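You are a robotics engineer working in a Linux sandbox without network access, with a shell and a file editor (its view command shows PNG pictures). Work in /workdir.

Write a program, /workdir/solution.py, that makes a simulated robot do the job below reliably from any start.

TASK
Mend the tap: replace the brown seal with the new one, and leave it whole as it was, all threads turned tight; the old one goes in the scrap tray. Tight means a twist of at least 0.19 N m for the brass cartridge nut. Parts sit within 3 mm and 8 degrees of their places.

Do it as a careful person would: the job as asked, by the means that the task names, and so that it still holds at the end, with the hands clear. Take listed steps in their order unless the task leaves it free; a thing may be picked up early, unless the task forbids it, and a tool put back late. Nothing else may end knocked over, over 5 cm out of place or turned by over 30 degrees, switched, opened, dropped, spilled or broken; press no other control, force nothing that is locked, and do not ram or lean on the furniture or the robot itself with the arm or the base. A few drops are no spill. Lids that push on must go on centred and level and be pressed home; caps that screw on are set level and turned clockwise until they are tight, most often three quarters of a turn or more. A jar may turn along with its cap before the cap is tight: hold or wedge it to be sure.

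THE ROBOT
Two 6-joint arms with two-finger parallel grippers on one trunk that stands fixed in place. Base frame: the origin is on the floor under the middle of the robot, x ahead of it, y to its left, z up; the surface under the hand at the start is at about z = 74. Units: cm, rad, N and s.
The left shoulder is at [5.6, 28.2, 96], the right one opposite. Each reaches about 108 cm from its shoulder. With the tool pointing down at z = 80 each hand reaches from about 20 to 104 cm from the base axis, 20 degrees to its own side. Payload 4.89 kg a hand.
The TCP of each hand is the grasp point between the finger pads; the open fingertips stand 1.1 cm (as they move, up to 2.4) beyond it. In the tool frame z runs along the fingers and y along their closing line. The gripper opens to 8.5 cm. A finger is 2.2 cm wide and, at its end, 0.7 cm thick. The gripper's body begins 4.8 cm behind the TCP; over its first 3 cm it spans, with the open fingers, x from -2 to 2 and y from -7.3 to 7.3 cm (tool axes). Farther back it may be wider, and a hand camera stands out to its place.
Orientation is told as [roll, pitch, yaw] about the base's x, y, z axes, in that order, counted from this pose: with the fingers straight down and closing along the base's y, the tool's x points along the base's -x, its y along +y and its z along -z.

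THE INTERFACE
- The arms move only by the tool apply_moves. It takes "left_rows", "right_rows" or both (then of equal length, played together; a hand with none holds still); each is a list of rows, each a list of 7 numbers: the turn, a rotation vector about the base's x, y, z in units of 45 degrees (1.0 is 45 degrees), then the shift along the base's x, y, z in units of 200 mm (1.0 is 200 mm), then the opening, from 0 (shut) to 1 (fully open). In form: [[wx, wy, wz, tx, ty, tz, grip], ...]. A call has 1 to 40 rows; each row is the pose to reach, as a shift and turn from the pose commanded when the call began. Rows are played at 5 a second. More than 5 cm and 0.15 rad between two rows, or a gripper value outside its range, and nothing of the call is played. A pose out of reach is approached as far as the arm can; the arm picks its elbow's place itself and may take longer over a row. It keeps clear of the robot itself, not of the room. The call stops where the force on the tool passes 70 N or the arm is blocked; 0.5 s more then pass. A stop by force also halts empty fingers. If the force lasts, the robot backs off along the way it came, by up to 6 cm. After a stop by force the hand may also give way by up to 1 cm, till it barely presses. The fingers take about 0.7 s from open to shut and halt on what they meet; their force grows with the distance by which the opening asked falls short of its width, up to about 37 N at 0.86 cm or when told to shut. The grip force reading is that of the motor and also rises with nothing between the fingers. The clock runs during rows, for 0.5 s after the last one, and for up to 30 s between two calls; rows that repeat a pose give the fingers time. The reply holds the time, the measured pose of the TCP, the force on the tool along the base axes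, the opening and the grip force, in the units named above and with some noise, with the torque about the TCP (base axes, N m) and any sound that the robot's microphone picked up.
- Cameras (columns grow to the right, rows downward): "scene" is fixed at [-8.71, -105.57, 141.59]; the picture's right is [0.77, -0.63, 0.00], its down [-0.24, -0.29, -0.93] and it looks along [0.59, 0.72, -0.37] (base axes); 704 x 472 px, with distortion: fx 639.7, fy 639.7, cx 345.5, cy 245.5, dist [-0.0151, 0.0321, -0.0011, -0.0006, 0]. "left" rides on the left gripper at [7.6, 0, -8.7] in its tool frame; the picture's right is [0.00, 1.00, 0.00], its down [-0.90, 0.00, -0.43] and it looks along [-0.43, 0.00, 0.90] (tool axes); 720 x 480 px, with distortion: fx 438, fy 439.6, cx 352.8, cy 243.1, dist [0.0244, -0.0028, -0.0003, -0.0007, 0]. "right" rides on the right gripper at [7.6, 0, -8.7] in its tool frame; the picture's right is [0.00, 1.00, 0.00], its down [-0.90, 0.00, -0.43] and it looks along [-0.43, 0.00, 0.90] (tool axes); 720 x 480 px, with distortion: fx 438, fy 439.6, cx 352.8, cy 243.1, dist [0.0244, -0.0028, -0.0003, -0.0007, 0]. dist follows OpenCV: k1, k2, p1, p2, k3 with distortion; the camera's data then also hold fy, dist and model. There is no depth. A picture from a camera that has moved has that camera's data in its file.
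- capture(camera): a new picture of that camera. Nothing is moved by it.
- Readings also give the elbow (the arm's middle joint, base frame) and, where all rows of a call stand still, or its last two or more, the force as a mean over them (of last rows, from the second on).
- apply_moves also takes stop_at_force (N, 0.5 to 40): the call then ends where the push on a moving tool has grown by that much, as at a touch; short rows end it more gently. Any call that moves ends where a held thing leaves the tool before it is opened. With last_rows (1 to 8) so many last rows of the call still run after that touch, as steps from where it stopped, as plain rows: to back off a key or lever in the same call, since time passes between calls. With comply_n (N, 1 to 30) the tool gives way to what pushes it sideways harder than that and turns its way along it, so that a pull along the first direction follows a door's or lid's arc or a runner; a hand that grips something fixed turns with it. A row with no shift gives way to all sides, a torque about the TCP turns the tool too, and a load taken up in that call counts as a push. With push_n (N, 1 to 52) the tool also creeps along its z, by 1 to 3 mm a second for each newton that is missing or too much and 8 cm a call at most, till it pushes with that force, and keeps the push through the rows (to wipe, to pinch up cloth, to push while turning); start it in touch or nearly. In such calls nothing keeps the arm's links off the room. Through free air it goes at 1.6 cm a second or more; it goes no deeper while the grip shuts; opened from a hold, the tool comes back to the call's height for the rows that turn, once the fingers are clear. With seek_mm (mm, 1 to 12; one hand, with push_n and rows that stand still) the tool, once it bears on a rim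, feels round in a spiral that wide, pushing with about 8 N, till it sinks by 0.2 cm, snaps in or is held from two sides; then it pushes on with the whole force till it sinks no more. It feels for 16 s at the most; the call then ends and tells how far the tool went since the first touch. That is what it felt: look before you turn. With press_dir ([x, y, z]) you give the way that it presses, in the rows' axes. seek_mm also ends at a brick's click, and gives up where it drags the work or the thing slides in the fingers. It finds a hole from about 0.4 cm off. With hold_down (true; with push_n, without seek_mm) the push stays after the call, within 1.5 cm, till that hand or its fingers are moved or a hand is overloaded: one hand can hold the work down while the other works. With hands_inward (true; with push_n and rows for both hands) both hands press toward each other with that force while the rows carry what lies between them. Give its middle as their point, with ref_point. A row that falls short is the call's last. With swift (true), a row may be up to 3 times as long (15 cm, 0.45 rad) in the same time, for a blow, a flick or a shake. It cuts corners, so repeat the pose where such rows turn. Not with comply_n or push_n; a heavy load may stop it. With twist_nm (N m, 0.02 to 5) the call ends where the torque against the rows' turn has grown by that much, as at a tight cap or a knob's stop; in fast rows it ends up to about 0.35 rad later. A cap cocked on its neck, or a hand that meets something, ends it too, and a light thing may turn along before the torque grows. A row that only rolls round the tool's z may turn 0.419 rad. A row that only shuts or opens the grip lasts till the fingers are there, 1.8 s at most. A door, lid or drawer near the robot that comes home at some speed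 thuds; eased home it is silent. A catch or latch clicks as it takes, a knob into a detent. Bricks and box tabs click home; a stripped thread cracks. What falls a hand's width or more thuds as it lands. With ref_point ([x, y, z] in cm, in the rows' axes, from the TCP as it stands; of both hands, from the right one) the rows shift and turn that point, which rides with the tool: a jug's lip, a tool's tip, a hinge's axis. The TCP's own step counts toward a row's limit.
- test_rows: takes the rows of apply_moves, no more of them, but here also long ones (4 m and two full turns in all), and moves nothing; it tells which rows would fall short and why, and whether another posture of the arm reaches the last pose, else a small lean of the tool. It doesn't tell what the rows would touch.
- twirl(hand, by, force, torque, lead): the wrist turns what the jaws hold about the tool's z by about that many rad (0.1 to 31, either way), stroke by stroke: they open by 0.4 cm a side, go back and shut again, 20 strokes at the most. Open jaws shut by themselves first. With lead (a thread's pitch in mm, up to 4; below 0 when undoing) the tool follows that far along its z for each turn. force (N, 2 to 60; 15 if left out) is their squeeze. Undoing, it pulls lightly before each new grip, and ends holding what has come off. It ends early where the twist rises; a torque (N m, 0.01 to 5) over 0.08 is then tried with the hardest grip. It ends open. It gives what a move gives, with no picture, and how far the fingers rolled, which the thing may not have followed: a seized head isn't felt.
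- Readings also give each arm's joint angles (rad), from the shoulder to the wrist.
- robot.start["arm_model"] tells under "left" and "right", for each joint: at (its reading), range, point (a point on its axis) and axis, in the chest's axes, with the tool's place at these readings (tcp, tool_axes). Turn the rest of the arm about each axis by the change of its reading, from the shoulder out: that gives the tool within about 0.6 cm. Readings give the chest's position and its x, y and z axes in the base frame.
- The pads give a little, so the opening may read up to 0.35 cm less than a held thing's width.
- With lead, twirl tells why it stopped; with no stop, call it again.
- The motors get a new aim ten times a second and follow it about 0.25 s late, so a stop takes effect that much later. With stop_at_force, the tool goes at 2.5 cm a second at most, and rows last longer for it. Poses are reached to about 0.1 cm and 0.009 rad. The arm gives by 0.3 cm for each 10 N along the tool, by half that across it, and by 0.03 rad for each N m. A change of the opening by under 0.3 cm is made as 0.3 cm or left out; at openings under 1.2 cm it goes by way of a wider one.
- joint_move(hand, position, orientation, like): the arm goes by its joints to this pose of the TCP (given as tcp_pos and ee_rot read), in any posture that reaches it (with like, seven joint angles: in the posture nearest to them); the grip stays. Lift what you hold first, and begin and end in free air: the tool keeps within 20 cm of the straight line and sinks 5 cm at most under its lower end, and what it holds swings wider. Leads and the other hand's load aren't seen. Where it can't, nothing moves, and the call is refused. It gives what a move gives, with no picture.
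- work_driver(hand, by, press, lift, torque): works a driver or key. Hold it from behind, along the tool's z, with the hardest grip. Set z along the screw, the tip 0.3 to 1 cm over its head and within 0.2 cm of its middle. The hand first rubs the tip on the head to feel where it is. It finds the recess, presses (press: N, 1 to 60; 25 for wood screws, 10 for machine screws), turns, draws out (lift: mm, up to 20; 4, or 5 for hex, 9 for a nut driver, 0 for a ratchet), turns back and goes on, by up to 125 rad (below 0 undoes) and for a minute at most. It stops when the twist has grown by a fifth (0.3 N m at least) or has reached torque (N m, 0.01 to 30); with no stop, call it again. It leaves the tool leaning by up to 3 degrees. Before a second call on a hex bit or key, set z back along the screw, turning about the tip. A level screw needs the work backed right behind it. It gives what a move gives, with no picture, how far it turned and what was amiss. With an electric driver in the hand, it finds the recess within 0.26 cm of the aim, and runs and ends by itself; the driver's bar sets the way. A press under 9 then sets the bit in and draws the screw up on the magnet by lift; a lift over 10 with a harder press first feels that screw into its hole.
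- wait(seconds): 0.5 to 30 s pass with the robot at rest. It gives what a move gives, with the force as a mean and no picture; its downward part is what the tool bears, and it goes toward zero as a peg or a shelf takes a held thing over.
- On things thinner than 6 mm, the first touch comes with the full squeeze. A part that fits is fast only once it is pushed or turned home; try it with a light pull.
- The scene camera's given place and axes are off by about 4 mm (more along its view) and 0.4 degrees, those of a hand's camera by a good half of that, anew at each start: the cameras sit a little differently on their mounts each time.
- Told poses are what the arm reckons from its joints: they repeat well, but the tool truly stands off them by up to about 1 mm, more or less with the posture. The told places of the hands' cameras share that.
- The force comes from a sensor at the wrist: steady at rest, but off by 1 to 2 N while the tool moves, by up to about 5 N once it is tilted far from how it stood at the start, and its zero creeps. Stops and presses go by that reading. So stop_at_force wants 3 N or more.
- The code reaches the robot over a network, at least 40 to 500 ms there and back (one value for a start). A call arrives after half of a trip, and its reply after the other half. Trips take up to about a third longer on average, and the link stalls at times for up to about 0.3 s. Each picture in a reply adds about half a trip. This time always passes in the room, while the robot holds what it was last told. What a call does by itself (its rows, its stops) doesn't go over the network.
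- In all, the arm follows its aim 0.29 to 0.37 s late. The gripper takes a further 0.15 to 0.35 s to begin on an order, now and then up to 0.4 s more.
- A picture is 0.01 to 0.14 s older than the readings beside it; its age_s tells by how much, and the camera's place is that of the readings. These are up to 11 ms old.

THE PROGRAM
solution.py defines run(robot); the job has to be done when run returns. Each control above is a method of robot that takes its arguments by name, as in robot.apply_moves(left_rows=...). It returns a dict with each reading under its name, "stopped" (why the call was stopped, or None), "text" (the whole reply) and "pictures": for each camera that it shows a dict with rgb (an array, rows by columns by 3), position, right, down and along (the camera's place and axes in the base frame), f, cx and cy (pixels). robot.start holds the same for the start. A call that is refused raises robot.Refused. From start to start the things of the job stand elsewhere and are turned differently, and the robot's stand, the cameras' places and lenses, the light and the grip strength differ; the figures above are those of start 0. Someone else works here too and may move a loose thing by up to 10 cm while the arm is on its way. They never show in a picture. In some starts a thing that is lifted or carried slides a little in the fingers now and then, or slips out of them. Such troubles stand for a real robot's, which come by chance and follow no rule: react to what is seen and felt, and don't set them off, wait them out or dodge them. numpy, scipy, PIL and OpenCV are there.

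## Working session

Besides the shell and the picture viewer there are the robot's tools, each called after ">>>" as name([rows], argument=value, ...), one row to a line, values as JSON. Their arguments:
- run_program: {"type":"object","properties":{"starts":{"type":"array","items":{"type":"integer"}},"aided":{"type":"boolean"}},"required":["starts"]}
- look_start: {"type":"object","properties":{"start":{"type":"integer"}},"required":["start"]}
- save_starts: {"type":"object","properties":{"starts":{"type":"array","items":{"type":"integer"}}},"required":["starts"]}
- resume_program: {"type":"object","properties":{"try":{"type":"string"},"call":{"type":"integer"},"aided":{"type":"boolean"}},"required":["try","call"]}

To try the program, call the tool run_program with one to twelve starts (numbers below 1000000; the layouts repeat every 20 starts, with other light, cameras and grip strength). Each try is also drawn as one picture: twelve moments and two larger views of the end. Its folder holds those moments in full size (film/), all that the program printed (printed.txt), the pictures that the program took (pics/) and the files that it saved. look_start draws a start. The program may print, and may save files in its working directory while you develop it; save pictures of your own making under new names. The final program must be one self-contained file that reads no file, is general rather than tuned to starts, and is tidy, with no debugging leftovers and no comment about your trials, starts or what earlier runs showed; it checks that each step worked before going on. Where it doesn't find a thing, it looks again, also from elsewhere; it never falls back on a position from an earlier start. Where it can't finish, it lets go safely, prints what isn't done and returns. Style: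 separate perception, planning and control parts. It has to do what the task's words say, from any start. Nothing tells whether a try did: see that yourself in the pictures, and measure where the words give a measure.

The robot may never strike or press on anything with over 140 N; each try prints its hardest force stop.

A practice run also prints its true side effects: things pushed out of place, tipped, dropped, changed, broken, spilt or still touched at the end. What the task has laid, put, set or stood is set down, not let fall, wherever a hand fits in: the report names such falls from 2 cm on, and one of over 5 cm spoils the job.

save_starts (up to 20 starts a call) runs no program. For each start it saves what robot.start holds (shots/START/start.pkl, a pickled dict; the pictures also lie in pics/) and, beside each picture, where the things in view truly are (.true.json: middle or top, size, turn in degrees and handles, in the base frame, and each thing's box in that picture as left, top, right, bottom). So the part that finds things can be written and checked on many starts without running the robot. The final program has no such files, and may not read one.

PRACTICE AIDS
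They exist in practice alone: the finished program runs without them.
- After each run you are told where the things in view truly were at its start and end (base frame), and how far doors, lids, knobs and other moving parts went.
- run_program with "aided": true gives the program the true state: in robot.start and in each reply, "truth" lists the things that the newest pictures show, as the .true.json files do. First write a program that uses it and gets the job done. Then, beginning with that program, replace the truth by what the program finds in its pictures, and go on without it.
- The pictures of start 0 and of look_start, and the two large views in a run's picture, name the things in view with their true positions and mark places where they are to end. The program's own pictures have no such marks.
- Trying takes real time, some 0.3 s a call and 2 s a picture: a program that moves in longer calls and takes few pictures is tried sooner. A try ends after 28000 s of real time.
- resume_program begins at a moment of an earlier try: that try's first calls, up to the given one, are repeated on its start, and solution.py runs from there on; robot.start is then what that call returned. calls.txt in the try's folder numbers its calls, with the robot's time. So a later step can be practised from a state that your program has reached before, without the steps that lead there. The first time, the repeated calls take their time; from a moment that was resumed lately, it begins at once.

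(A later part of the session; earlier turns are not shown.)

>>> run_program(starts=[140,143,145,148,149,151,152,153,154,155,157,159], aided=true)

```text
start 140: the program ran to its end; ended at 1071 s after 492 calls; force stops 0; side effects: none; picture: runs/063_start140/film.png
truly, at the start (base frame, cm): new seal middle [73.6, -24.3, 75.7], turned -114.0 degrees; chrome spout middle [65.0, 7.6, 81.0], turned -140.0 degrees; white bearing ring middle [68.0, 4.0, 83.2], turned -90.0 degrees; chrome dome middle [68.0, 4.0, 85.4], turned -90.0 degrees; tap lever middle [64.7, 4.0, 88.7], turned -90.0 degrees; brown seal middle [68.0, 4.0, 79.0], turned -90.0 degrees; scrap tray top [71.0, 34.0, 74.4], turned -90.0 degrees; scrap tray middle [71.0, 34.0, 75.2], turned -90.0 degrees
truly, at the end (base frame, cm): new seal middle [68.0, 4.0, 79.0], turned -92.0 degrees; chrome spout middle [65.1, 7.6, 81.0], turned -142.0 degrees; white bearing ring middle [68.0, 4.0, 83.2], turned 79.0 degrees; chrome dome middle [68.0, 4.0, 85.4], turned -90.0 degrees; tap lever middle [64.7, 4.1, 88.7], turned -91.0 degrees; brown seal middle [71.4, 33.0, 74.7], turned -90.0 degrees; scrap tray top [71.0, 34.0, 74.4], turned -90.0 degrees; flow meter middle [61.2, 74.1, 79.3], turned -90.0 degrees; seal rest middle [73.6, -24.2, 74.7], turned -114.0 degrees
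  [fling] take off the nut [-35.0, -20.0]
Trying again to take off the nut: it slipped out of the fingers.
Trying again to take off the bearing ring: it slipped out of the fingers.
  [drop] fit the new seal fit_new_seal [68.0, 3.0, 87.0]
Trying again to fit the new seal: it slipped out of the fingers.
  [turn] 0
  [drop] put back the nut lower [68.0, 4.0, 92.0]
Trying again to put back the nut: it slipped out of the fingers.
The tap is mended and the old seal lies in the scrap tray.

start 143: the program ran to its end; ended at 1062 s after 496 calls; force stops 0; side effects: none; picture: runs/063_start143/film.png
truly, at the start (base frame, cm): new seal middle [53.5, -27.1, 75.7], turned -123.0 degrees; chrome spout middle [60.0, 2.6, 81.0], turned -140.0 degrees; white bearing ring middle [63.0, -1.0, 83.2], turned -90.0 degrees; chrome dome middle [63.0, -1.0, 85.4], turned -90.0 degrees; tap lever middle [59.7, -1.0, 88.7], turned -90.0 degrees; brown seal middle [63.0, -1.0, 79.0], turned -90.0 degrees; scrap tray top [66.0, 29.0, 74.4], turned -90.0 degrees; seal rest middle [53.5, -27.1, 74.7], turned -123.0 degrees; tap leaflet middle [88.0, -25.1, 87.3], turned -80.0 degrees; scrap tray middle [66.0, 29.0, 75.2], turned -90.0 degrees
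truly, at the end (base frame, cm): new seal middle [63.1, -1.0, 79.0], turned 160.0 degrees; chrome spout middle [60.1, 2.6, 81.0], turned -140.0 degrees; white bearing ring middle [63.0, -1.0, 83.2], turned -83.0 degrees; chrome dome middle [63.0, -1.0, 85.3], turned -90.0 degrees; tap lever middle [59.7, -0.9, 88.7], turned -91.0 degrees; brown seal middle [65.9, 27.9, 74.7], turned -90.0 degrees; scrap tray top [66.0, 29.0, 74.4], turned -90.0 degrees; flow meter middle [56.2, 55.9, 79.3], turned -90.0 degrees; flow meter middle [56.2, 62.5, 79.3], turned -90.0 degrees; flow meter middle [56.2, 69.1, 79.3], turned -90.0 degrees; brass air vent middle [62.6, 55.9, 79.1], turned -90.0 degrees; brass air vent middle [62.6, 62.5, 79.1], turned -90.0 degrees; flow meter middle [62.6, 69.1, 79.3], turned -90.0 degrees; tap leaflet middle [88.0, -25.1, 87.3], turned -80.0 degrees; parts block middle [62.5, 62.5, 75.3], turned -90.0 degrees; dial thermometer middle [69.2, 58.5, 77.8], turned -90.0 degrees
  [fling] fit the new seal [9.0, -22.0]
Trying again to fit the new seal: it slipped out of the fingers.
  [turn] -0.13
  [fling] put back the lever [-13.0, 16.0]
Trying again to put back the lever: it slipped out of the fingers.
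The tap is mended and the old seal lies in the scrap tray.

start 145: the program ran to its end; ended at 1256 s after 463 calls; force stops 0; side effects: tap old seal was dropped, not set down; picture: runs/063_start145/film.png
truly, at the start (base frame, cm): new seal middle [57.0, -24.3, 75.7], turned -86.0 degrees; chrome spout middle [65.0, -2.4, 81.0], turned -140.0 degrees; white bearing ring middle [68.0, -5.9, 83.2], turned -90.0 degrees; chrome dome middle [68.0, -6.0, 85.4], turned -90.0 degrees; tap lever middle [64.7, -6.0, 88.7], turned -90.0 degrees; brown seal middle [68.0, -6.0, 79.0], turned -90.0 degrees; scrap tray top [71.0, 24.0, 74.4], turned -90.0 degrees; seal rest middle [57.0, -24.3, 74.7], turned -86.0 degrees; tap leaflet middle [87.3, -31.5, 87.3], turned -101.0 degrees; scrap tray middle [71.0, 24.0, 75.2], turned -90.0 degrees; flow meter middle [61.2, 50.9, 79.3], turned -90.0 degrees; brass air vent middle [67.6, 50.9, 79.1], turned -90.0 degrees
truly, at the end (base frame, cm): new seal middle [68.0, -6.0, 79.0], turned -88.0 degrees; chrome spout middle [65.1, -2.4, 81.0], turned -142.0 degrees; white bearing ring middle [68.0, -6.0, 83.2], turned -91.0 degrees; chrome dome middle [68.0, -6.0, 85.3], turned -98.0 degrees; blue cartridge middle [68.0, -6.0, 86.0], turned -90.0 degrees; brass cartridge nut middle [68.0, -6.0, 85.0], turned -161.0 degrees; tap lever middle [64.7, -6.0, 88.7], turned -89.0 degrees; brown seal middle [74.1, 22.3, 74.7], turned -50.0 degrees; scrap tray top [71.0, 24.0, 74.4], turned -90.0 degrees; flow meter middle [61.2, 57.5, 79.3], turned -90.0 degrees; flow meter middle [61.2, 50.9, 79.3], turned -90.0 degrees; flow meter middle [61.2, 64.1, 79.3], turned -90.0 degrees; seal rest middle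 [56.9, -24.3, 74.7], turned -86.0 degrees; tap leaflet middle [87.3, -31.5, 87.3], turned -101.0 degrees; brass air vent middle [67.6, 57.5, 79.1], turned -90.0 degrees; brass air vent middle [67.6, 50.9, 79.1], turned -90.0 degrees
  [fling] take off the dome [8.0, -16.0]
Trying again to take off the dome: it slipped out of the fingers.
Trying again to put the old seal in the scrap tray: the fingers did not find it.
  [drop] put the old seal in the scrap tray carry_seal_off [70.0, 21.0, 95.0]
Trying again to put the old seal in the scrap tray: it slipped out of the fingers.
  [turn] 0
  [fling] put back the dome [-31.0, -29.0]
Trying again to put back the dome: it slipped out of the fingers.
The tap is mended and the old seal lies in the scrap tray.

start 148: the program ran to its end; ended at 1508 s after 700 calls; force stops 0; side effects: none; picture: runs/063_start148/film.png
truly, at the start (base frame, cm): new seal middle [55.7, -20.5, 75.7], turned -120.0 degrees; chrome spout middle [65.0, 12.6, 81.0], turned -140.0 degrees; white bearing ring middle [68.0, 9.1, 83.2], turned -90.0 degrees; chrome dome middle [68.0, 9.0, 85.4], turned -90.0 degrees; tap lever middle [64.7, 9.0, 88.7], turned -90.0 degrees; brown seal middle [68.0, 9.0, 79.0], turned -90.0 degrees; scrap tray top [71.0, 39.0, 74.4], turned -90.0 degrees; seal rest middle [55.7, -20.5, 74.7], turned -120.0 degrees; scrap tray middle [71.0, 39.0, 75.2], turned -90.0 degrees
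truly, at the end (base frame, cm): new seal middle [68.0, 9.0, 79.0], turned 151.0 degrees; chrome spout middle [65.0, 12.6, 81.0], turned -140.0 degrees; chrome dome middle [68.0, 9.0, 85.4], turned -90.0 degrees; blue cartridge middle [68.0, 9.0, 86.0], turned -90.0 degrees; tap lever middle [64.7, 9.1, 88.7], turned -91.0 degrees; brown seal middle [71.0, 37.7, 74.7], turned -90.0 degrees; scrap tray top [71.0, 39.0, 74.4], turned -90.0 degrees; tap leaflet middle [94.2, -5.5, 87.3], turned -90.0 degrees; flow meter middle [61.2, 65.9, 79.3], turned -90.0 degrees; flow meter middle [61.2, 72.5, 79.3], turned -90.0 degrees; brass air vent middle [67.6, 65.9, 79.1], turned -90.0 degrees
Trying again to take off the spout: it slipped out of the fingers.
  [fling] fit the new seal [11.0, -25.0]
Trying again to fit the new seal: it slipped out of the fingers.
Trying again to fit the new seal: it slipped out of the fingers.
  [turn] 0.13
  [fling] put back the spout [-34.0, -21.0]
Trying again to put back the spout: it slipped out of the fingers.
  [turn] 0.13
  [fling] put back the bearing ring [-37.0, -0.0]
Trying again to put back the bearing ring: it slipped out of the fingers.
  [fling] put back the nut [-32.0, -0.0]
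Trying again to put back the nut: it slipped out of the fingers.
Trying again to put back the nut: it slipped out of the fingers.
Trying again to put back the lever: it slipped out of the fingers.
The tap is mended and the old seal lies in the scrap tray.

start 149: the program ran to its end; ended at 1172 s after 527 calls; force stops 1, the hardest at 70 N; side effects: none; picture: runs/063_start149/film.png
truly, at the start (base frame, cm): new seal middle [66.4, -29.7, 75.7], turned -87.0 degrees; chrome spout middle [60.0, 2.6, 81.0], turned -140.0 degrees; white bearing ring middle [63.0, -1.0, 83.2], turned -90.0 degrees; chrome dome middle [63.0, -1.0, 85.4], turned -90.0 degrees; tap lever middle [59.7, -1.0, 88.7], turned -90.0 degrees; brown seal middle [63.0, -1.0, 79.0], turned -90.0 degrees; scrap tray top [66.0, 29.0, 74.4], turned -90.0 degrees; scrap tray middle [66.0, 29.0, 75.2], turned -90.0 degrees
truly, at the end (base frame, cm): new seal middle [63.0, -1.0, 79.0], turned 159.0 degrees; chrome spout middle [60.1, 2.5, 81.0], turned -140.0 degrees; chrome dome middle [63.0, -1.0, 85.4], turned -96.0 degrees; tap lever middle [59.7, -1.2, 88.7], turned -87.0 degrees; brown seal middle [66.0, 28.2, 74.7], turned -90.0 degrees; scrap tray top [66.0, 29.0, 74.4], turned -90.0 degrees; flow meter middle [56.2, 55.9, 79.3], turned -90.0 degrees; flow meter middle [56.2, 62.5, 79.3], turned -90.0 degrees; brass air vent middle [62.6, 55.9, 79.1], turned -90.0 degrees; brass air vent middle [62.6, 62.5, 79.1], turned -90.0 degrees; tap leaflet middle [82.7, -25.7, 87.3], turned -93.0 degrees; parts block middle [62.5, 62.5, 75.3], turned -90.0 degrees; dial thermometer middle [69.2, 58.5, 77.8], turned -90.0 degrees
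  [drop] take off the dome lay_down [40.0, 15.0, 95.0]
Trying again to take off the dome: it slipped out of the fingers.
  [drop] take off the nut lay_down [39.0, 7.0, 88.0]
Trying again to take off the nut: it slipped out of the fingers.
  [fling] take off the bearing ring [-36.0, -5.0]
Trying again to take off the bearing ring: it slipped out of the fingers.
Trying again to fit the new seal: the right arm can't get there.
Trying again to fit the new seal: it slipped out of the fingers.
  [turn] -0.13
The tap is mended and the old seal lies in the scrap tray.

start 151: the program ran to its end; ended at 2201 s after 828 calls; force stops 0; side effects: none; picture: runs/063_start151/film.png
truly, at the start (base frame, cm): new seal middle [57.6, -28.1, 75.7], turned -73.0 degrees; chrome spout middle [60.0, 2.6, 81.0], turned -140.0 degrees; white bearing ring middle [63.0, -1.0, 83.2], turned -90.0 degrees; chrome dome middle [63.0, -1.0, 85.4], turned -90.0 degrees; tap lever middle [59.7, -1.0, 88.7], turned -90.0 degrees; brown seal middle [63.0, -1.0, 79.0], turned -90.0 degrees; scrap tray top [66.0, 29.0, 74.4], turned -90.0 degrees; seal rest middle [57.6, -28.1, 74.7], turned -73.0 degrees; tap leaflet middle [86.4, -17.6, 87.3], turned -92.0 degrees; scrap tray middle [66.0, 29.0, 75.2], turned -90.0 degrees
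truly, at the end (base frame, cm): new seal middle [57.6, -28.1, 75.7], turned -73.0 degrees; chrome spout middle [60.0, 2.6, 81.0], turned -140.0 degrees; white bearing ring middle [63.0, -1.0, 83.2], turned -90.0 degrees; chrome dome middle [63.0, -1.0, 85.4], turned -90.0 degrees; blue cartridge middle [63.0, -1.0, 86.0], turned -90.0 degrees; tap lever middle [77.8, -24.3, 79.2], turned -91.0 degrees; brown seal middle [63.0, -1.0, 79.0], turned -90.0 degrees; scrap tray top [66.0, 29.0, 74.4], turned -90.0 degrees; tap leaflet middle [86.5, -17.6, 87.3], turned -92.0 degrees; flow meter middle [56.2, 55.9, 79.3], turned -90.0 degrees; flow meter middle [56.2, 62.5, 79.3], turned -90.0 degrees; flow meter middle [56.2, 69.1, 79.3], turned -90.0 degrees; brass air vent middle [62.6, 55.9, 79.1], turned -90.0 degrees; brass air vent middle [62.6, 62.5, 79.1], turned -90.0 degrees; seal rest middle [57.6, -28.1, 74.7], turned -73.0 degrees; flow meter middle [62.6, 69.1, 79.3], turned -90.0 degrees
  [fling] take off the lever [11.0, -23.0]
Trying again to take off the lever: it slipped out of the fingers.
Trying again to take off the lever: the lever is nowhere to be seen.
Trying again to take off the lever: the lever is nowhere to be seen.
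Trying again to take off the lever: the lever is nowhere to be seen.
Trying again to take off the lever: the lever is nowhere to be seen.
Trying again to take off the lever: the lever is nowhere to be seen.
Trying again to take off the lever: the lever is nowhere to be seen.
Trying again to take off the lever: the lever is nowhere to be seen.
Could not take off the lever: too many setbacks.
Not done: take off the lever; note how the spout stands; take off the dome; take off the nut; take off the bearing ring; take off the spout; put the old seal in the scrap tray; fit the new seal; put back the spout; put back the bearing ring; put back the nut; put back the dome; put back the lever.

start 152: the program ran to its end; ended at 1089 s after 503 calls; force stops 0; side effects: none; picture: runs/063_start152/film.png
truly, at the start (base frame, cm): new seal middle [76.2, -34.0, 75.7], turned -121.0 degrees; chrome spout middle [70.0, -2.4, 81.0], turned -140.0 degrees; white bearing ring middle [73.0, -6.0, 83.2], turned -90.0 degrees; chrome dome middle [73.0, -6.0, 85.4], turned -90.0 degrees; tap lever middle [69.7, -6.0, 88.7], turned -90.0 degrees; brown seal middle [73.0, -6.0, 79.0], turned -90.0 degrees; scrap tray top [76.0, 24.0, 74.4], turned -90.0 degrees; seal rest middle [76.2, -34.0, 74.7], turned -121.0 degrees; tap leaflet middle [98.3, -37.2, 87.3], turned -93.0 degrees
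truly, at the end (base frame, cm): chrome spout middle [69.7, -2.8, 81.0], turned -134.0 degrees; chrome dome middle [73.0, -6.0, 85.3], turned -90.0 degrees; blue cartridge middle [73.0, -6.0, 86.0], turned -90.0 degrees; tap lever middle [69.7, -6.0, 88.7], turned -90.0 degrees; brown seal middle [76.1, 23.1, 74.7], turned -90.0 degrees; scrap tray top [76.0, 24.0, 74.4], turned -90.0 degrees; flow meter middle [66.2, 50.9, 79.3], turned -90.0 degrees; seal rest middle [76.3, -33.9, 74.7], turned -121.0 degrees
  [fling] take off the spout [-1.0, -17.0]
Trying again to take off the spout: it slipped out of the fingers.
  [fling] fit the new seal [-9.0, -22.0]
Trying again to fit the new seal: it slipped out of the fingers.
  [drop] fit the new seal lay_down [62.0, -31.0, 95.0]
Trying again to fit the new seal: it slipped out of the fingers.
  [turn] 0.13
The tap is mended and the old seal lies in the scrap tray.

start 153: the program ran to its end; ended at 994 s after 477 calls; force stops 0; side effects: none; picture: runs/063_start153/film.png
truly, at the start (base frame, cm): new seal middle [59.0, -16.0, 75.7], turned -74.0 degrees; chrome spout middle [65.0, 2.6, 81.0], turned -140.0 degrees; white bearing ring middle [68.0, -1.0, 83.2], turned -90.0 degrees; chrome dome middle [68.0, -1.0, 85.4], turned -90.0 degrees; tap lever middle [64.7, -1.0, 88.7], turned -90.0 degrees; brown seal middle [68.0, -1.0, 79.0], turned -90.0 degrees; scrap tray top [71.0, 29.0, 74.4], turned -90.0 degrees; seal rest middle [59.0, -16.0, 74.7], turned -74.0 degrees; scrap tray middle [71.0, 29.0, 75.2], turned -90.0 degrees; flow meter middle [61.2, 55.9, 79.3], turned -90.0 degrees; brass air vent middle [67.6, 55.9, 79.1], turned -90.0 degrees; flow meter middle [61.2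, 62.5, 79.3], turned -90.0 degrees; dial thermometer middle [74.2, 58.5, 77.8], turned -90.0 degrees; brass air vent middle [67.6, 62.5, 79.1], turned -90.0 degrees
truly, at the end (base frame, cm): new seal middle [68.0, -1.1, 79.0], turned -94.0 degrees; chrome spout middle [65.0, 2.5, 81.0], turned -140.0 degrees; chrome dome middle [68.0, -1.0, 85.3], turned -142.0 degrees; tap lever middle [64.7, -0.9, 88.7], turned -91.0 degrees; brown seal middle [71.1, 27.5, 74.7], turned -89.0 degrees; scrap tray top [71.0, 29.0, 74.4], turned -90.0 degrees; seal rest middle [58.9, -15.9, 74.7], turned -74.0 degrees; flow meter middle [61.2, 55.9, 79.3], turned -90.0 degrees; flow meter middle [61.2, 62.5, 79.3], turned -90.0 degrees; brass air vent middle [67.6, 55.9, 79.1], turned -90.0 degrees; brass air vent middle [67.6, 62.5, 79.1], turned -90.0 degrees; tap leaflet middle [89.3, -28.7, 87.3], turned -98.0 degrees
  [drop] take off the spout lay_down [53.0, 13.0, 90.0]
Trying again to take off the spout: it slipped out of the fingers.
  [turn] 0.13
Trying again to put back the spout: it slipped out of the fingers.
  [turn] 0.13
Trying again to put back the dome: the fingers did not find it.
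  [fling] put back the dome [-9.0, -12.0]
Trying again to put back the dome: it slipped out of the fingers.
The tap is mended and the old seal lies in the scrap tray.

start 154: the program ran to its end; ended at 1144 s after 562 calls; force stops 0; side effects: none; picture: runs/063_start154/film.png
truly, at the start (base frame, cm): new seal middle [55.7, -25.5, 75.7], turned -76.0 degrees; chrome spout middle [65.0, -2.4, 81.0], turned -140.0 degrees; white bearing ring middle [68.0, -5.9, 83.2], turned -90.0 degrees; chrome dome middle [68.0, -6.0, 85.4], turned -90.0 degrees; tap lever middle [64.7, -6.0, 88.7], turned -90.0 degrees; brown seal middle [68.0, -6.0, 79.0], turned -90.0 degrees; scrap tray top [71.0, 24.0, 74.4], turned -90.0 degrees; tap leaflet middle [88.8, -28.1, 87.3], turned -93.0 degrees; seal rest middle [55.7, -25.5, 74.7], turned -76.0 degrees; scrap tray middle [71.0, 24.0, 75.2], turned -90.0 degrees
truly, at the end (base frame, cm): new seal middle [55.7, -25.5, 75.7], turned -76.0 degrees; chrome spout middle [53.0, 7.7, 75.7], turned -140.0 degrees; white bearing ring middle [55.0, -7.0, 74.3], turned -136.0 degrees; chrome dome middle [40.1, 13.0, 75.8], turned -90.0 degrees; blue cartridge middle [68.0, -6.0, 86.0], turned -90.0 degrees; brass cartridge nut middle [44.0, 1.9, 75.5], turned -101.0 degrees; tap lever middle [40.7, -9.0, 75.3], turned -90.0 degrees; brown seal middle [71.1, 23.4, 74.7], turned -90.0 degrees; scrap tray top [71.0, 24.0, 74.4], turned -90.0 degrees; tap leaflet middle [88.8, -28.1, 87.3], turned -93.0 degrees; seal rest middle [55.7, -25.5, 74.7], turned -76.0 degrees
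  [fling] take off the bearing ring [9.0, -20.0]
Trying again to take off the bearing ring: it slipped out of the fingers.
Trying again to take off the bearing ring: the fingers did not find it.
Trying again to fit the new seal: the seal rest is nowhere to be seen.
Trying again to fit the new seal: the seal rest is nowhere to be seen.
Trying again to fit the new seal: the seal rest is nowhere to be seen.
Trying again to fit the new seal: the seal rest is nowhere to be seen.
Trying again to fit the new seal: the seal rest is nowhere to be seen.
Trying again to fit the new seal: the seal rest is nowhere to be seen.
Trying again to fit the new seal: the seal rest is nowhere to be seen.
Trying again to fit the new seal: the seal rest is nowhere to be seen.
Could not fit the new seal: too many setbacks.
Not done: fit the new seal; put back the spout; put back the bearing ring; put back the nut; put back the dome; put back the lever.

start 155: the program ran to its end; ended at 1327 s after 497 calls; force stops 0; side effects: none; picture: runs/063_start155/film.png
truly, at the start (base frame, cm): new seal middle [60.5, -25.1, 75.7], turned -90.0 degrees; chrome spout middle [70.0, -2.4, 81.0], turned -140.0 degrees; white bearing ring middle [73.0, -6.0, 83.2], turned -90.0 degrees; chrome dome middle [73.0, -6.0, 85.4], turned -90.0 degrees; tap lever middle [69.7, -6.0, 88.7], turned -90.0 degrees; brown seal middle [73.0, -6.0, 79.0], turned -90.0 degrees; scrap tray top [76.0, 24.0, 74.4], turned -90.0 degrees; seal rest middle [60.5, -25.1, 74.7], turned -90.0 degrees
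truly, at the end (base frame, cm): new seal middle [51.2, -7.4, 76.6], turned -29.0 degrees; chrome spout middle [58.0, 7.5, 75.7], turned -140.0 degrees; white bearing ring middle [60.0, -7.0, 74.3], turned -90.0 degrees; chrome dome middle [45.0, 13.0, 75.8], turned -90.0 degrees; blue cartridge middle [73.0, -6.0, 86.0], turned -90.0 degrees; brass cartridge nut middle [49.0, 2.0, 75.5], turned -100.0 degrees; tap lever middle [45.1, -9.4, 75.3], turned -80.0 degrees; brown seal middle [76.2, 23.2, 74.7], turned -89.0 degrees; scrap tray top [76.0, 24.0, 74.4], turned -90.0 degrees; tap leaflet middle [100.9, -19.9, 87.3], turned -88.0 degrees; seal rest middle [60.7, -25.1, 74.7], turned -90.0 degrees
  [drop] fit the new seal fit_new_seal [46.0, -12.0, 95.0]
Trying again to fit the new seal: it slipped out of the fingers.
Trying again to fit the new seal: the new seal is nowhere to be seen.
Trying again to fit the new seal: the fingers did not find it.
Trying again to fit the new seal: the new seal is nowhere to be seen.
Trying again to fit the new seal: the new seal is nowhere to be seen.
Trying again to fit the new seal: the fingers did not find it.
Trying again to fit the new seal: the fingers did not find it.
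Trying again to fit the new seal: the new seal is nowhere to be seen.
Could not fit the new seal: too many setbacks.
Not done: fit the new seal; put back the spout; put back the bearing ring; put back the nut; put back the dome; put back the lever.

start 157: the program ran to its end; ended at 1785 s after 725 calls; force stops 0; side effects: none; picture: runs/063_start157/film.png
truly, at the start (base frame, cm): new seal middle [64.9, -31.3, 75.7], turned -122.0 degrees; chrome spout middle [65.0, 2.6, 81.0], turned -140.0 degrees; white bearing ring middle [68.0, -1.0, 83.2], turned -90.0 degrees; chrome dome middle [68.0, -1.0, 85.4], turned -90.0 degrees; tap lever middle [64.7, -1.0, 88.7], turned -90.0 degrees; brown seal middle [68.0, -1.0, 79.0], turned -90.0 degrees; scrap tray top [71.0, 29.0, 74.4], turned -90.0 degrees; seal rest middle [64.9, -31.3, 74.7], turned -122.0 degrees; tap leaflet middle [89.0, -25.7, 87.3], turned -81.0 degrees
truly, at the end (base frame, cm): new seal middle [68.0, -1.1, 79.0], turned -41.0 degrees; chrome spout middle [64.6, 2.2, 81.0], turned -134.0 degrees; white bearing ring middle [68.0, -1.0, 83.2], turned -91.0 degrees; chrome dome middle [28.0, 17.9, 75.8], turned -96.0 degrees; blue cartridge middle [68.0, -1.0, 86.0], turned -90.0 degrees; brass cartridge nut middle [68.0, -1.0, 85.0], turned -171.0 degrees; tap lever middle [40.7, -4.1, 75.3], turned -91.0 degrees; brown seal middle [71.2, 27.6, 74.7], turned -90.0 degrees; scrap tray top [71.1, 29.0, 74.4], turned -90.0 degrees; tap leaflet middle [94.2, -32.2, 87.3], turned -91.0 degrees; flow meter middle [61.2, 55.9, 79.3], turned -90.0 degrees; flow meter middle [61.2, 62.5, 79.3], turned -90.0 degrees; flow meter middle [61.2, 69.1, 79.3], turned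 -90.0 degrees; brass air vent middle [67.6, 55.9, 79.1], turned -90.0 degrees; seal rest middle [65.1, -31.3, 74.7], turned -122.0 degrees; brass air vent middle [67.6, 62.5, 79.1], turned -90.0 degrees
  [fling] take off the spout [11.0, 1.0]
Trying again to take off the spout: it slipped out of the fingers.
Trying again to fit the new seal: the right arm can't get there.
  [turn] 0.13
Trying again to put back the dome: it slipped out of the fingers.
Trying again to put back the dome: the left arm can't get there.
Trying again to put back the dome: the left arm can't get there.
Trying again to put back the dome: the left arm can't get there.
Trying again to put back the dome: the left arm can't get there.
Trying again to put back the dome: the fingers did not find it.
Trying again to put back the dome: the fingers did not find it.
Trying again to put back the dome: the fingers did not find it.
Could not put back the dome: too many setbacks.
Not done: put back the dome; put back the lever.

start 159: the program ran to its end; ended at 1687 s after 701 calls; force stops 0; side effects: none; picture: runs/063_start159/film.png
truly, at the start (base frame, cm): new seal middle [65.6, -11.7, 75.7], turned -129.0 degrees; chrome spout middle [70.0, 7.6, 81.0], turned -140.0 degrees; white bearing ring middle [73.0, 4.0, 83.2], turned -90.0 degrees; chrome dome middle [73.0, 4.0, 85.4], turned -90.0 degrees; tap lever middle [69.7, 4.0, 88.7], turned -90.0 degrees; brown seal middle [73.0, 4.0, 79.0], turned -90.0 degrees; scrap tray top [76.0, 34.0, 74.4], turned -90.0 degrees; seal rest middle [65.6, -11.7, 74.7], turned -129.0 degrees
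truly, at the end (base frame, cm): new seal middle [73.0, 4.0, 79.0], turned 132.0 degrees; chrome spout middle [70.0, 7.5, 81.0], turned -140.0 degrees; chrome dome middle [73.0, 4.0, 85.3], turned -91.0 degrees; blue cartridge middle [73.0, 4.0, 86.0], turned -90.0 degrees; tap lever middle [69.7, 4.1, 88.7], turned -91.0 degrees; brown seal middle [76.2, 33.2, 74.7], turned -90.0 degrees; scrap tray top [76.0, 34.0, 74.4], turned -90.0 degrees; seal rest middle [65.8, -11.6, 74.7], turned -129.0 degrees; flow meter middle [66.2, 60.9, 79.3], turned -90.0 degrees
Trying again to take off the lever: it slipped out of the fingers.
Trying again to take off the dome: it slipped out of the fingers.
Trying again to take off the nut: it slipped out of the fingers.
  [drop] take off the nut lay_down [54.0, 10.0, 86.0]
Trying again to take off the nut: it slipped out of the fingers.
  [fling] take off the bearing ring [9.0, -18.0]
Trying again to take off the bearing ring: it slipped out of the fingers.
  [drop] fit the new seal fit_new_seal [65.0, -12.0, 95.0]
Trying again to fit the new seal: it slipped out of the fingers.
  [fling] fit the new seal [10.0, -12.0]
Trying again to fit the new seal: it slipped out of the fingers.
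  [turn] 0.13
The tap is mended and the old seal lies in the scrap tray.
```

```bash
cd /workdir; grep 'SEE seal rest' runs/063_start154/log.txt | head -24 | cut -c1-120; echo; grep -B7 "can't get there" runs/063_start149/log.txt | cut -c1-260; grep -B7 "right arm can't get there" runs/063_start157/log.txt | cut -c1-260; grep -B10 -A1 "old seal.*did not find" runs/063_start145/log.txt | cut -c1-230
```

```text
  SEE seal rest [56.0, -26.15] L74.0 h-71.8 score 0.44 err[0.3, -0.65] 4.2 T0 z74.7
  SEE seal rest [55.74, -25.64] L74.0 h-77.3 score 0.48 err[0.04, -0.14] -1.3 T0 z74.7
  SEE seal rest [56.1, -25.61] L74.0 h98.0 score 0.47 err[0.4, -0.11] -6.0 T0 z74.7
  SEE seal rest [55.78, -25.67] L74.0 h-77.1 score 0.49 err[0.08, -0.17] -1.1 T0 z74.7
  SEE seal rest [55.09, -28.87] L74.0 h-140.9 score 0.28 err[-0.61, -3.37] -64.9 T0 z74.7
  SEE seal rest [46.37, -14.16] L74.0 h-9.0 score 0.41 err[-9.33, 11.34] 67.0 T0 z74.7
  SEE seal rest [54.97, -21.93] L74.0 h-70.9 score 0.13 err[-0.73, 3.57] 5.1 T0 z74.7
  SEE seal rest [53.46, -27.93] L74.0 h-177.0 score 0.37 err[-2.24, -2.43] 79.0 T0 z74.7
  SEE seal rest [39.51, -11.82] L74.0 h-96.9 score 0.47 err[-16.19, 13.68] -20.9 T0 z74.7
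  SEE seal rest [44.19, -11.61] L74.0 h-88.7 score 0.19 err[-11.51, 13.89] -12.7 T0 z74.7
  SEE seal rest [69.09, 14.18] L74.0 h-5.8 score 0.12 err[13.39, 39.68] 70.2 T0 z74.7
  SEE seal rest [58.27, -28.21] L74.0 h-4.8 score 0.30 err[2.57, -2.71] 71.2 T0 z74.7
  SEE seal rest [69.96, 23.48] L74.0 h-168.5 score 0.10 
  SEE seal rest [62.2, 17.81] L74.0 h-75.8 score 0.11 
  SEE seal rest [70.76, 25.13] L74.0 h-45.2 score 0.10 
  SEE seal rest [62.46, -46.48] L74.0 h86.4 score 0.27 err[6.76, -20.98] -17.6 T0 z74.7
  SEE seal rest [54.52, -22.72] L74.0 h-95.3 score 0.21 err[-1.18, 2.78] -19.3 T0 z74.7
  SEE seal rest [53.33, -27.47] L74.0 h-1.5 score 0.31 err[-2.37, -1.97] 74.5 T0 z74.7
  SEE seal rest [38.49, -17.56] L74.0 h-93.4 score 0.36 
  SEE seal rest [74.75, -13.02] L74.0 h2.7 score 0.15 err[19.05, 12.48] 78.7 T0 z74.7
  SEE seal rest [66.03, -14.61] L74.0 h-9.8 score 0.15 err[10.33, 10.89] 66.2 T0 z74.7
  SEE seal rest [70.06, 24.49] L74.0 h-6.9 score 0.09 
  SEE seal rest [62.58, -46.5] L74.0 h88.5 score 0.13 err[6.88, -21.0] -15.5 T0 z74.7
  SEE seal rest [56.1, -26.05] L74.0 h109.5 score 0.44 err[0.4, -0.55] 5.5 T0 z74.7

239 R fit_new_seal 546.5 p[66.43, -30.72, 94.97] e[0.0, 0.9, -1.53] f[-0.3, 3.5, 0.0] tz-0.01 a3.2 w3.32 g3.2 [66.5, -29.6, 93.7] T0 Y-178 in[-0.3, 0.11, 1.66]  
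240 R fit_new_seal 550.1 p[29.29, -25.77, 94.96] e[0.0, 0.9, -1.54] f[-0.8, 3.7, 0.4] tz-0.03 a3.2 w3.32 g3.6 [29.3, -24.7, 93.8] T0 Y-178 in[-0.25, 0.05, 1.56]  
   TEXT ["right hand out of reach, approached as far as the arm can: row 14 (row 14: the arm would meet the robot's body; short by 2.0 cm and 0.0 rad)"] [-0.705, -0.595, 0.0, 2.552, 1.248, 0.951, 0.595]
241 R fit_new_seal 551.2 p[29.31, -25.78, 94.97] e[-0.0, 0.9, -1.53] f[-0.5, 3.4, 0.5] tz-0.01 a3.2 w3.32 g3.2 [29.3, -24.7, 93.8] T0 Y-178 in[-0.25, 0.03, 1.57]  
   TEXT ["right hand out of reach, approached as far as the arm can: row 1 (row 1: the arm would meet the robot's body; short by 2.0 cm and 0.0 rad)"] [-0.703, -0.593, 0.0, 2.552, 1.25, 0.953, 0.595]
242 R fit_new_seal 552.2 p[29.31, -25.78, 94.97] e[-0.0, 0.9, -1.53] f[-0.6, 3.5, 0.3] tz-0.03 a3.2 w3.32 g3.3 [29.3, -24.7, 93.8] T0 Y-178 in[-0.25, 0.03, 1.57]  
   TEXT ["right hand out of reach, approached as far as the arm can: row 1 (row 1: the arm would meet the robot's body; short by 2.0 cm and 0.0 rad)"] [-0.703, -0.593, 0.0, 2.552, 1.25, 0.953, 0.595]
PRINT Trying again to fit the new seal: the right arm can't get there.
227 R fit_new_seal 554.4 p[64.3, -32.23, 94.98] e[0.0, 0.9, -2.14] f[0.7, 0.5, 1.2] tz-0.01 a3.2 w3.0 g6.0 [64.9, -31.3, 93.7] T0 Y148 in[-0.31, 0.01, 1.66]  
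228 R fit_new_seal 557.4 p[38.61, -22.67, 95.02] e[0.0, 0.9, -2.14] f[1.3, 0.5, 1.4] tz0.06 a3.2 w3.0 g6.2 [39.2, -21.7, 93.8] T0 Y148 in[-0.25, -0.03, 1.65]  
   TEXT ["right hand out of reach, approached as far as the arm can: row 10 (row 10: the arm would meet the robot's body; short by 0.6 cm and 0.0 rad)"] [-0.482, -0.604, 0.0, 2.77, 2.278, 0.679, 1.71]
229 R fit_new_seal 558.5 p[38.62, -22.67, 95.01] e[0.0, 0.9, -2.14] f[1.3, 0.0, 1.3] tz0.09 a3.2 w3.0 g5.6 [39.2, -21.7, 93.8] T0 Y148 in[-0.24, -0.03, 1.64]  
   TEXT ["right hand out of reach, approached as far as the arm can: row 1 (row 1: the arm would meet the robot's body; short by 1.7 cm and 0.0 rad)"] [-0.48, -0.602, 0.0, 2.768, 2.276, 0.679, 1.71]
230 R fit_new_seal 559.7 p[38.62, -22.67, 95.01] e[0.0, 0.9, -2.14] f[1.2, 0.6, 1.3] tz0.05 a3.2 w3.0 g5.8 [39.2, -21.7, 93.8] T0 Y148 in[-0.24, -0.03, 1.64]  
   TEXT ["right hand out of reach, approached as far as the arm can: row 1 (row 1: the arm would meet the robot's body; short by 1.7 cm and 0.0 rad)"] [-0.48, -0.602, 0.0, 2.768, 2.276, 0.679, 1.71]
PRINT Trying again to fit the new seal: the right arm can't get there.
189 LOOK scrap_old_seal>find_box>find>look_closely
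  SEE scrap tray [70.73, 24.18] L74.0 h-90.0 score 0.99 err[-0.27, 0.18] 0.0 T0 z75.2
190 L grip_seal_on_tap 516.6 p[67.98, -5.07, 94.97] e[-0.0, 0.9, 1.57] f[0.2, 1.1, -0.7] tz0.03 a7.5 w7.51 g0.1 [68.0, -6.0, 78.9] T0 Y-180 in[-12.01, 0.0, 10.72]  
191 L grip_seal_on_tap 524.6 p[67.99, -5.07, 78.87] e[-0.0, 0.9, 1.57] f[0.2, 0.7, 0.3] tz0.02 a7.5 w7.51 g0.1 [68.0, -6.0, 78.9] T0 Y-180 in[0.6, -0.01, 0.71]  
192 L grip_seal_on_tap 527.0 p[67.99, -5.07, 78.87] e[-0.0, 0.9, 1.57] f[-0.1, 0.7, 0.2] tz0.06 a3.2 w5.28 g39.9 [68.0, -6.0, 79.0] T1 Y-180 in[0.68, -0.01, 0.65]  
193 L carry_seal_off 532.0 p[67.95, -5.07, 87.55] e[-0.0, 0.9, 1.57] f[-0.4, 0.8, -0.6] tz0.07 a3.2 w5.28 g40.0 [68.0, -6.0, 87.6] T1 Y-180 in[0.62, -0.04, 0.7]  
194 L carry_seal_off 534.0 p[67.93, -5.08, 94.84] e[0.0, 0.9, 1.58] f[-0.6, 0.9, -0.4] tz0.1 a3.2 w4.11 g0.0 [67.8, -5.9, 86.7] T24 Y179 in[-5.87, 0.12, 5.7] SR 4  held thing left the tool; the commanded pose 
195 L carry_seal_off 535.8 p[67.93, -5.08, 94.83] e[0.0, 0.9, 1.58] f[-0.5, 0.7, -0.3] tz0.09 a3.2 w3.25 g0.1 [68.1, -6.0, 84.4] T17 Y179 in[-7.6, -0.18, 7.2]  
196 L carry_seal_off 537.6 p[67.93, -5.08, 94.83] e[0.0, 0.9, 1.58] f[-0.4, 0.8, -0.4] tz0.09 a3.2 w3.25 g0.1 [68.1, -6.0, 84.4] T17 Y179 in[-7.6, -0.18, 7.2]  
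197 L carry_seal_off 540.0 p[67.93, -5.08, 94.83] e[0.0, 0.9, 1.58] f[-0.3, 0.9, -0.3] tz0.07 a7.3 w7.36 g0.1 [68.1, -6.0, 84.4] T17 Y179 in[-7.6, -0.18, 7.2]  
PRINT Trying again to put the old seal in the scrap tray: the fingers did not find it.
198 L look_closely 545.3 p[70.73, 24.17, 96.44] e[0.0, 0.0, 0.0] f[-0.1, -0.1, 0.0] tz-0.01 a8.5 w8.53 g0.0 [68.1, -6.0, 84.4] T17 Y179 in[2.68, -30.16, 12.04]  
```

```bash
cd /workdir; ls; ls dev; wc -l src/*; cat src/a_head.py
```

```text
dev
pics
runs
shots
solution.py
src
start0
_mid.py
aided1.py
bk.py
ctl.py
data.py
e.py
ev.py
f.sh
fd.py
fe.py
g.sh
go.sh
inj.py
inj2.py
inj3.py
kin.py
lib0.py
m.py
mid.py
mid2.py
mk.sh
nd.py
ne.py
ortho.py
p.sh
rep.py
slips.py
src_v1
src_v3
src_v4
src_v5
strip.py
sum.py
t.py
t2.py
thr.py
tsee.py
wrap.py
x1.py
x2.py
x3.py
x4.py
x5.py
x6.py
x7.py
x8.py
   53 src/a_head.py
  198 src/b_see.py
  292 src/c_plan.py
  754 src/d_ctl.py
 1297 total
"""Mends the tap: strips it, swaps the brown seal for the new one and builds it up again.

Lengths are in cm and angles in rad, in the base frame. A heading is a direction on the table,
counted from the x axis. A hand's angles are its (yaw, pitch, roll); at yaw 0 its camera is on the
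robot's side, and a positive pitch leans the hand away from its camera's side, camera on top.
"""

from contextlib import suppress
from dataclasses import dataclass, replace
from functools import partial

import cv2
import numpy as np
from scipy.spatial.transform import Rotation

TABLE = 74.0
PLATE_TOP = TABLE + 1.2
TRAY_FLOOR = TABLE + 0.4
RAIL_TOP = TABLE + 1.4
THREAD_TOP = TABLE + 10.5
TAP_TOP = TABLE + 16.0
OPEN = 8.5


def toward(heading):
    return np.array([np.cos(heading), np.sin(heading)])


def wrap(angle):
    return (angle + np.pi) % (2 * np.pi) - np.pi


def distance(a, b):
    return np.linalg.norm(np.subtract(a, b), axis=-1)


def grid(*axes):
    return np.stack(np.meshgrid(*axes, indexing="ij"), -1).reshape(-1, len(axes))


def tool_axes(yaw, pitch=0.0, roll=0.0):
    return Rotation.from_euler("xyz", [roll, pitch, yaw]).as_matrix() @ np.diag([-1.0, 1.0, -1.0])


def finger_points(opening):
    """Corners of the two fingers with their links, in the tool frame."""
    tip = 2.4 - 1.3 * (opening / OPEN) ** 2.5
    inner = opening / 2
    outline = [(1.1, inner, tip), (1.1, inner + 0.8, tip), (1.2, inner, tip - 3.7),
               (1.4, inner + 1.9, tip - 3.7), (2.0, inner + 2.8, -4.8), (2.0, inner + 3.0, -6.5)]
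    return [np.array([(sx * x, sy * y, z) for x, y, z in outline for sx in (-1, 1)]) for sy in (-1, 1)]
```

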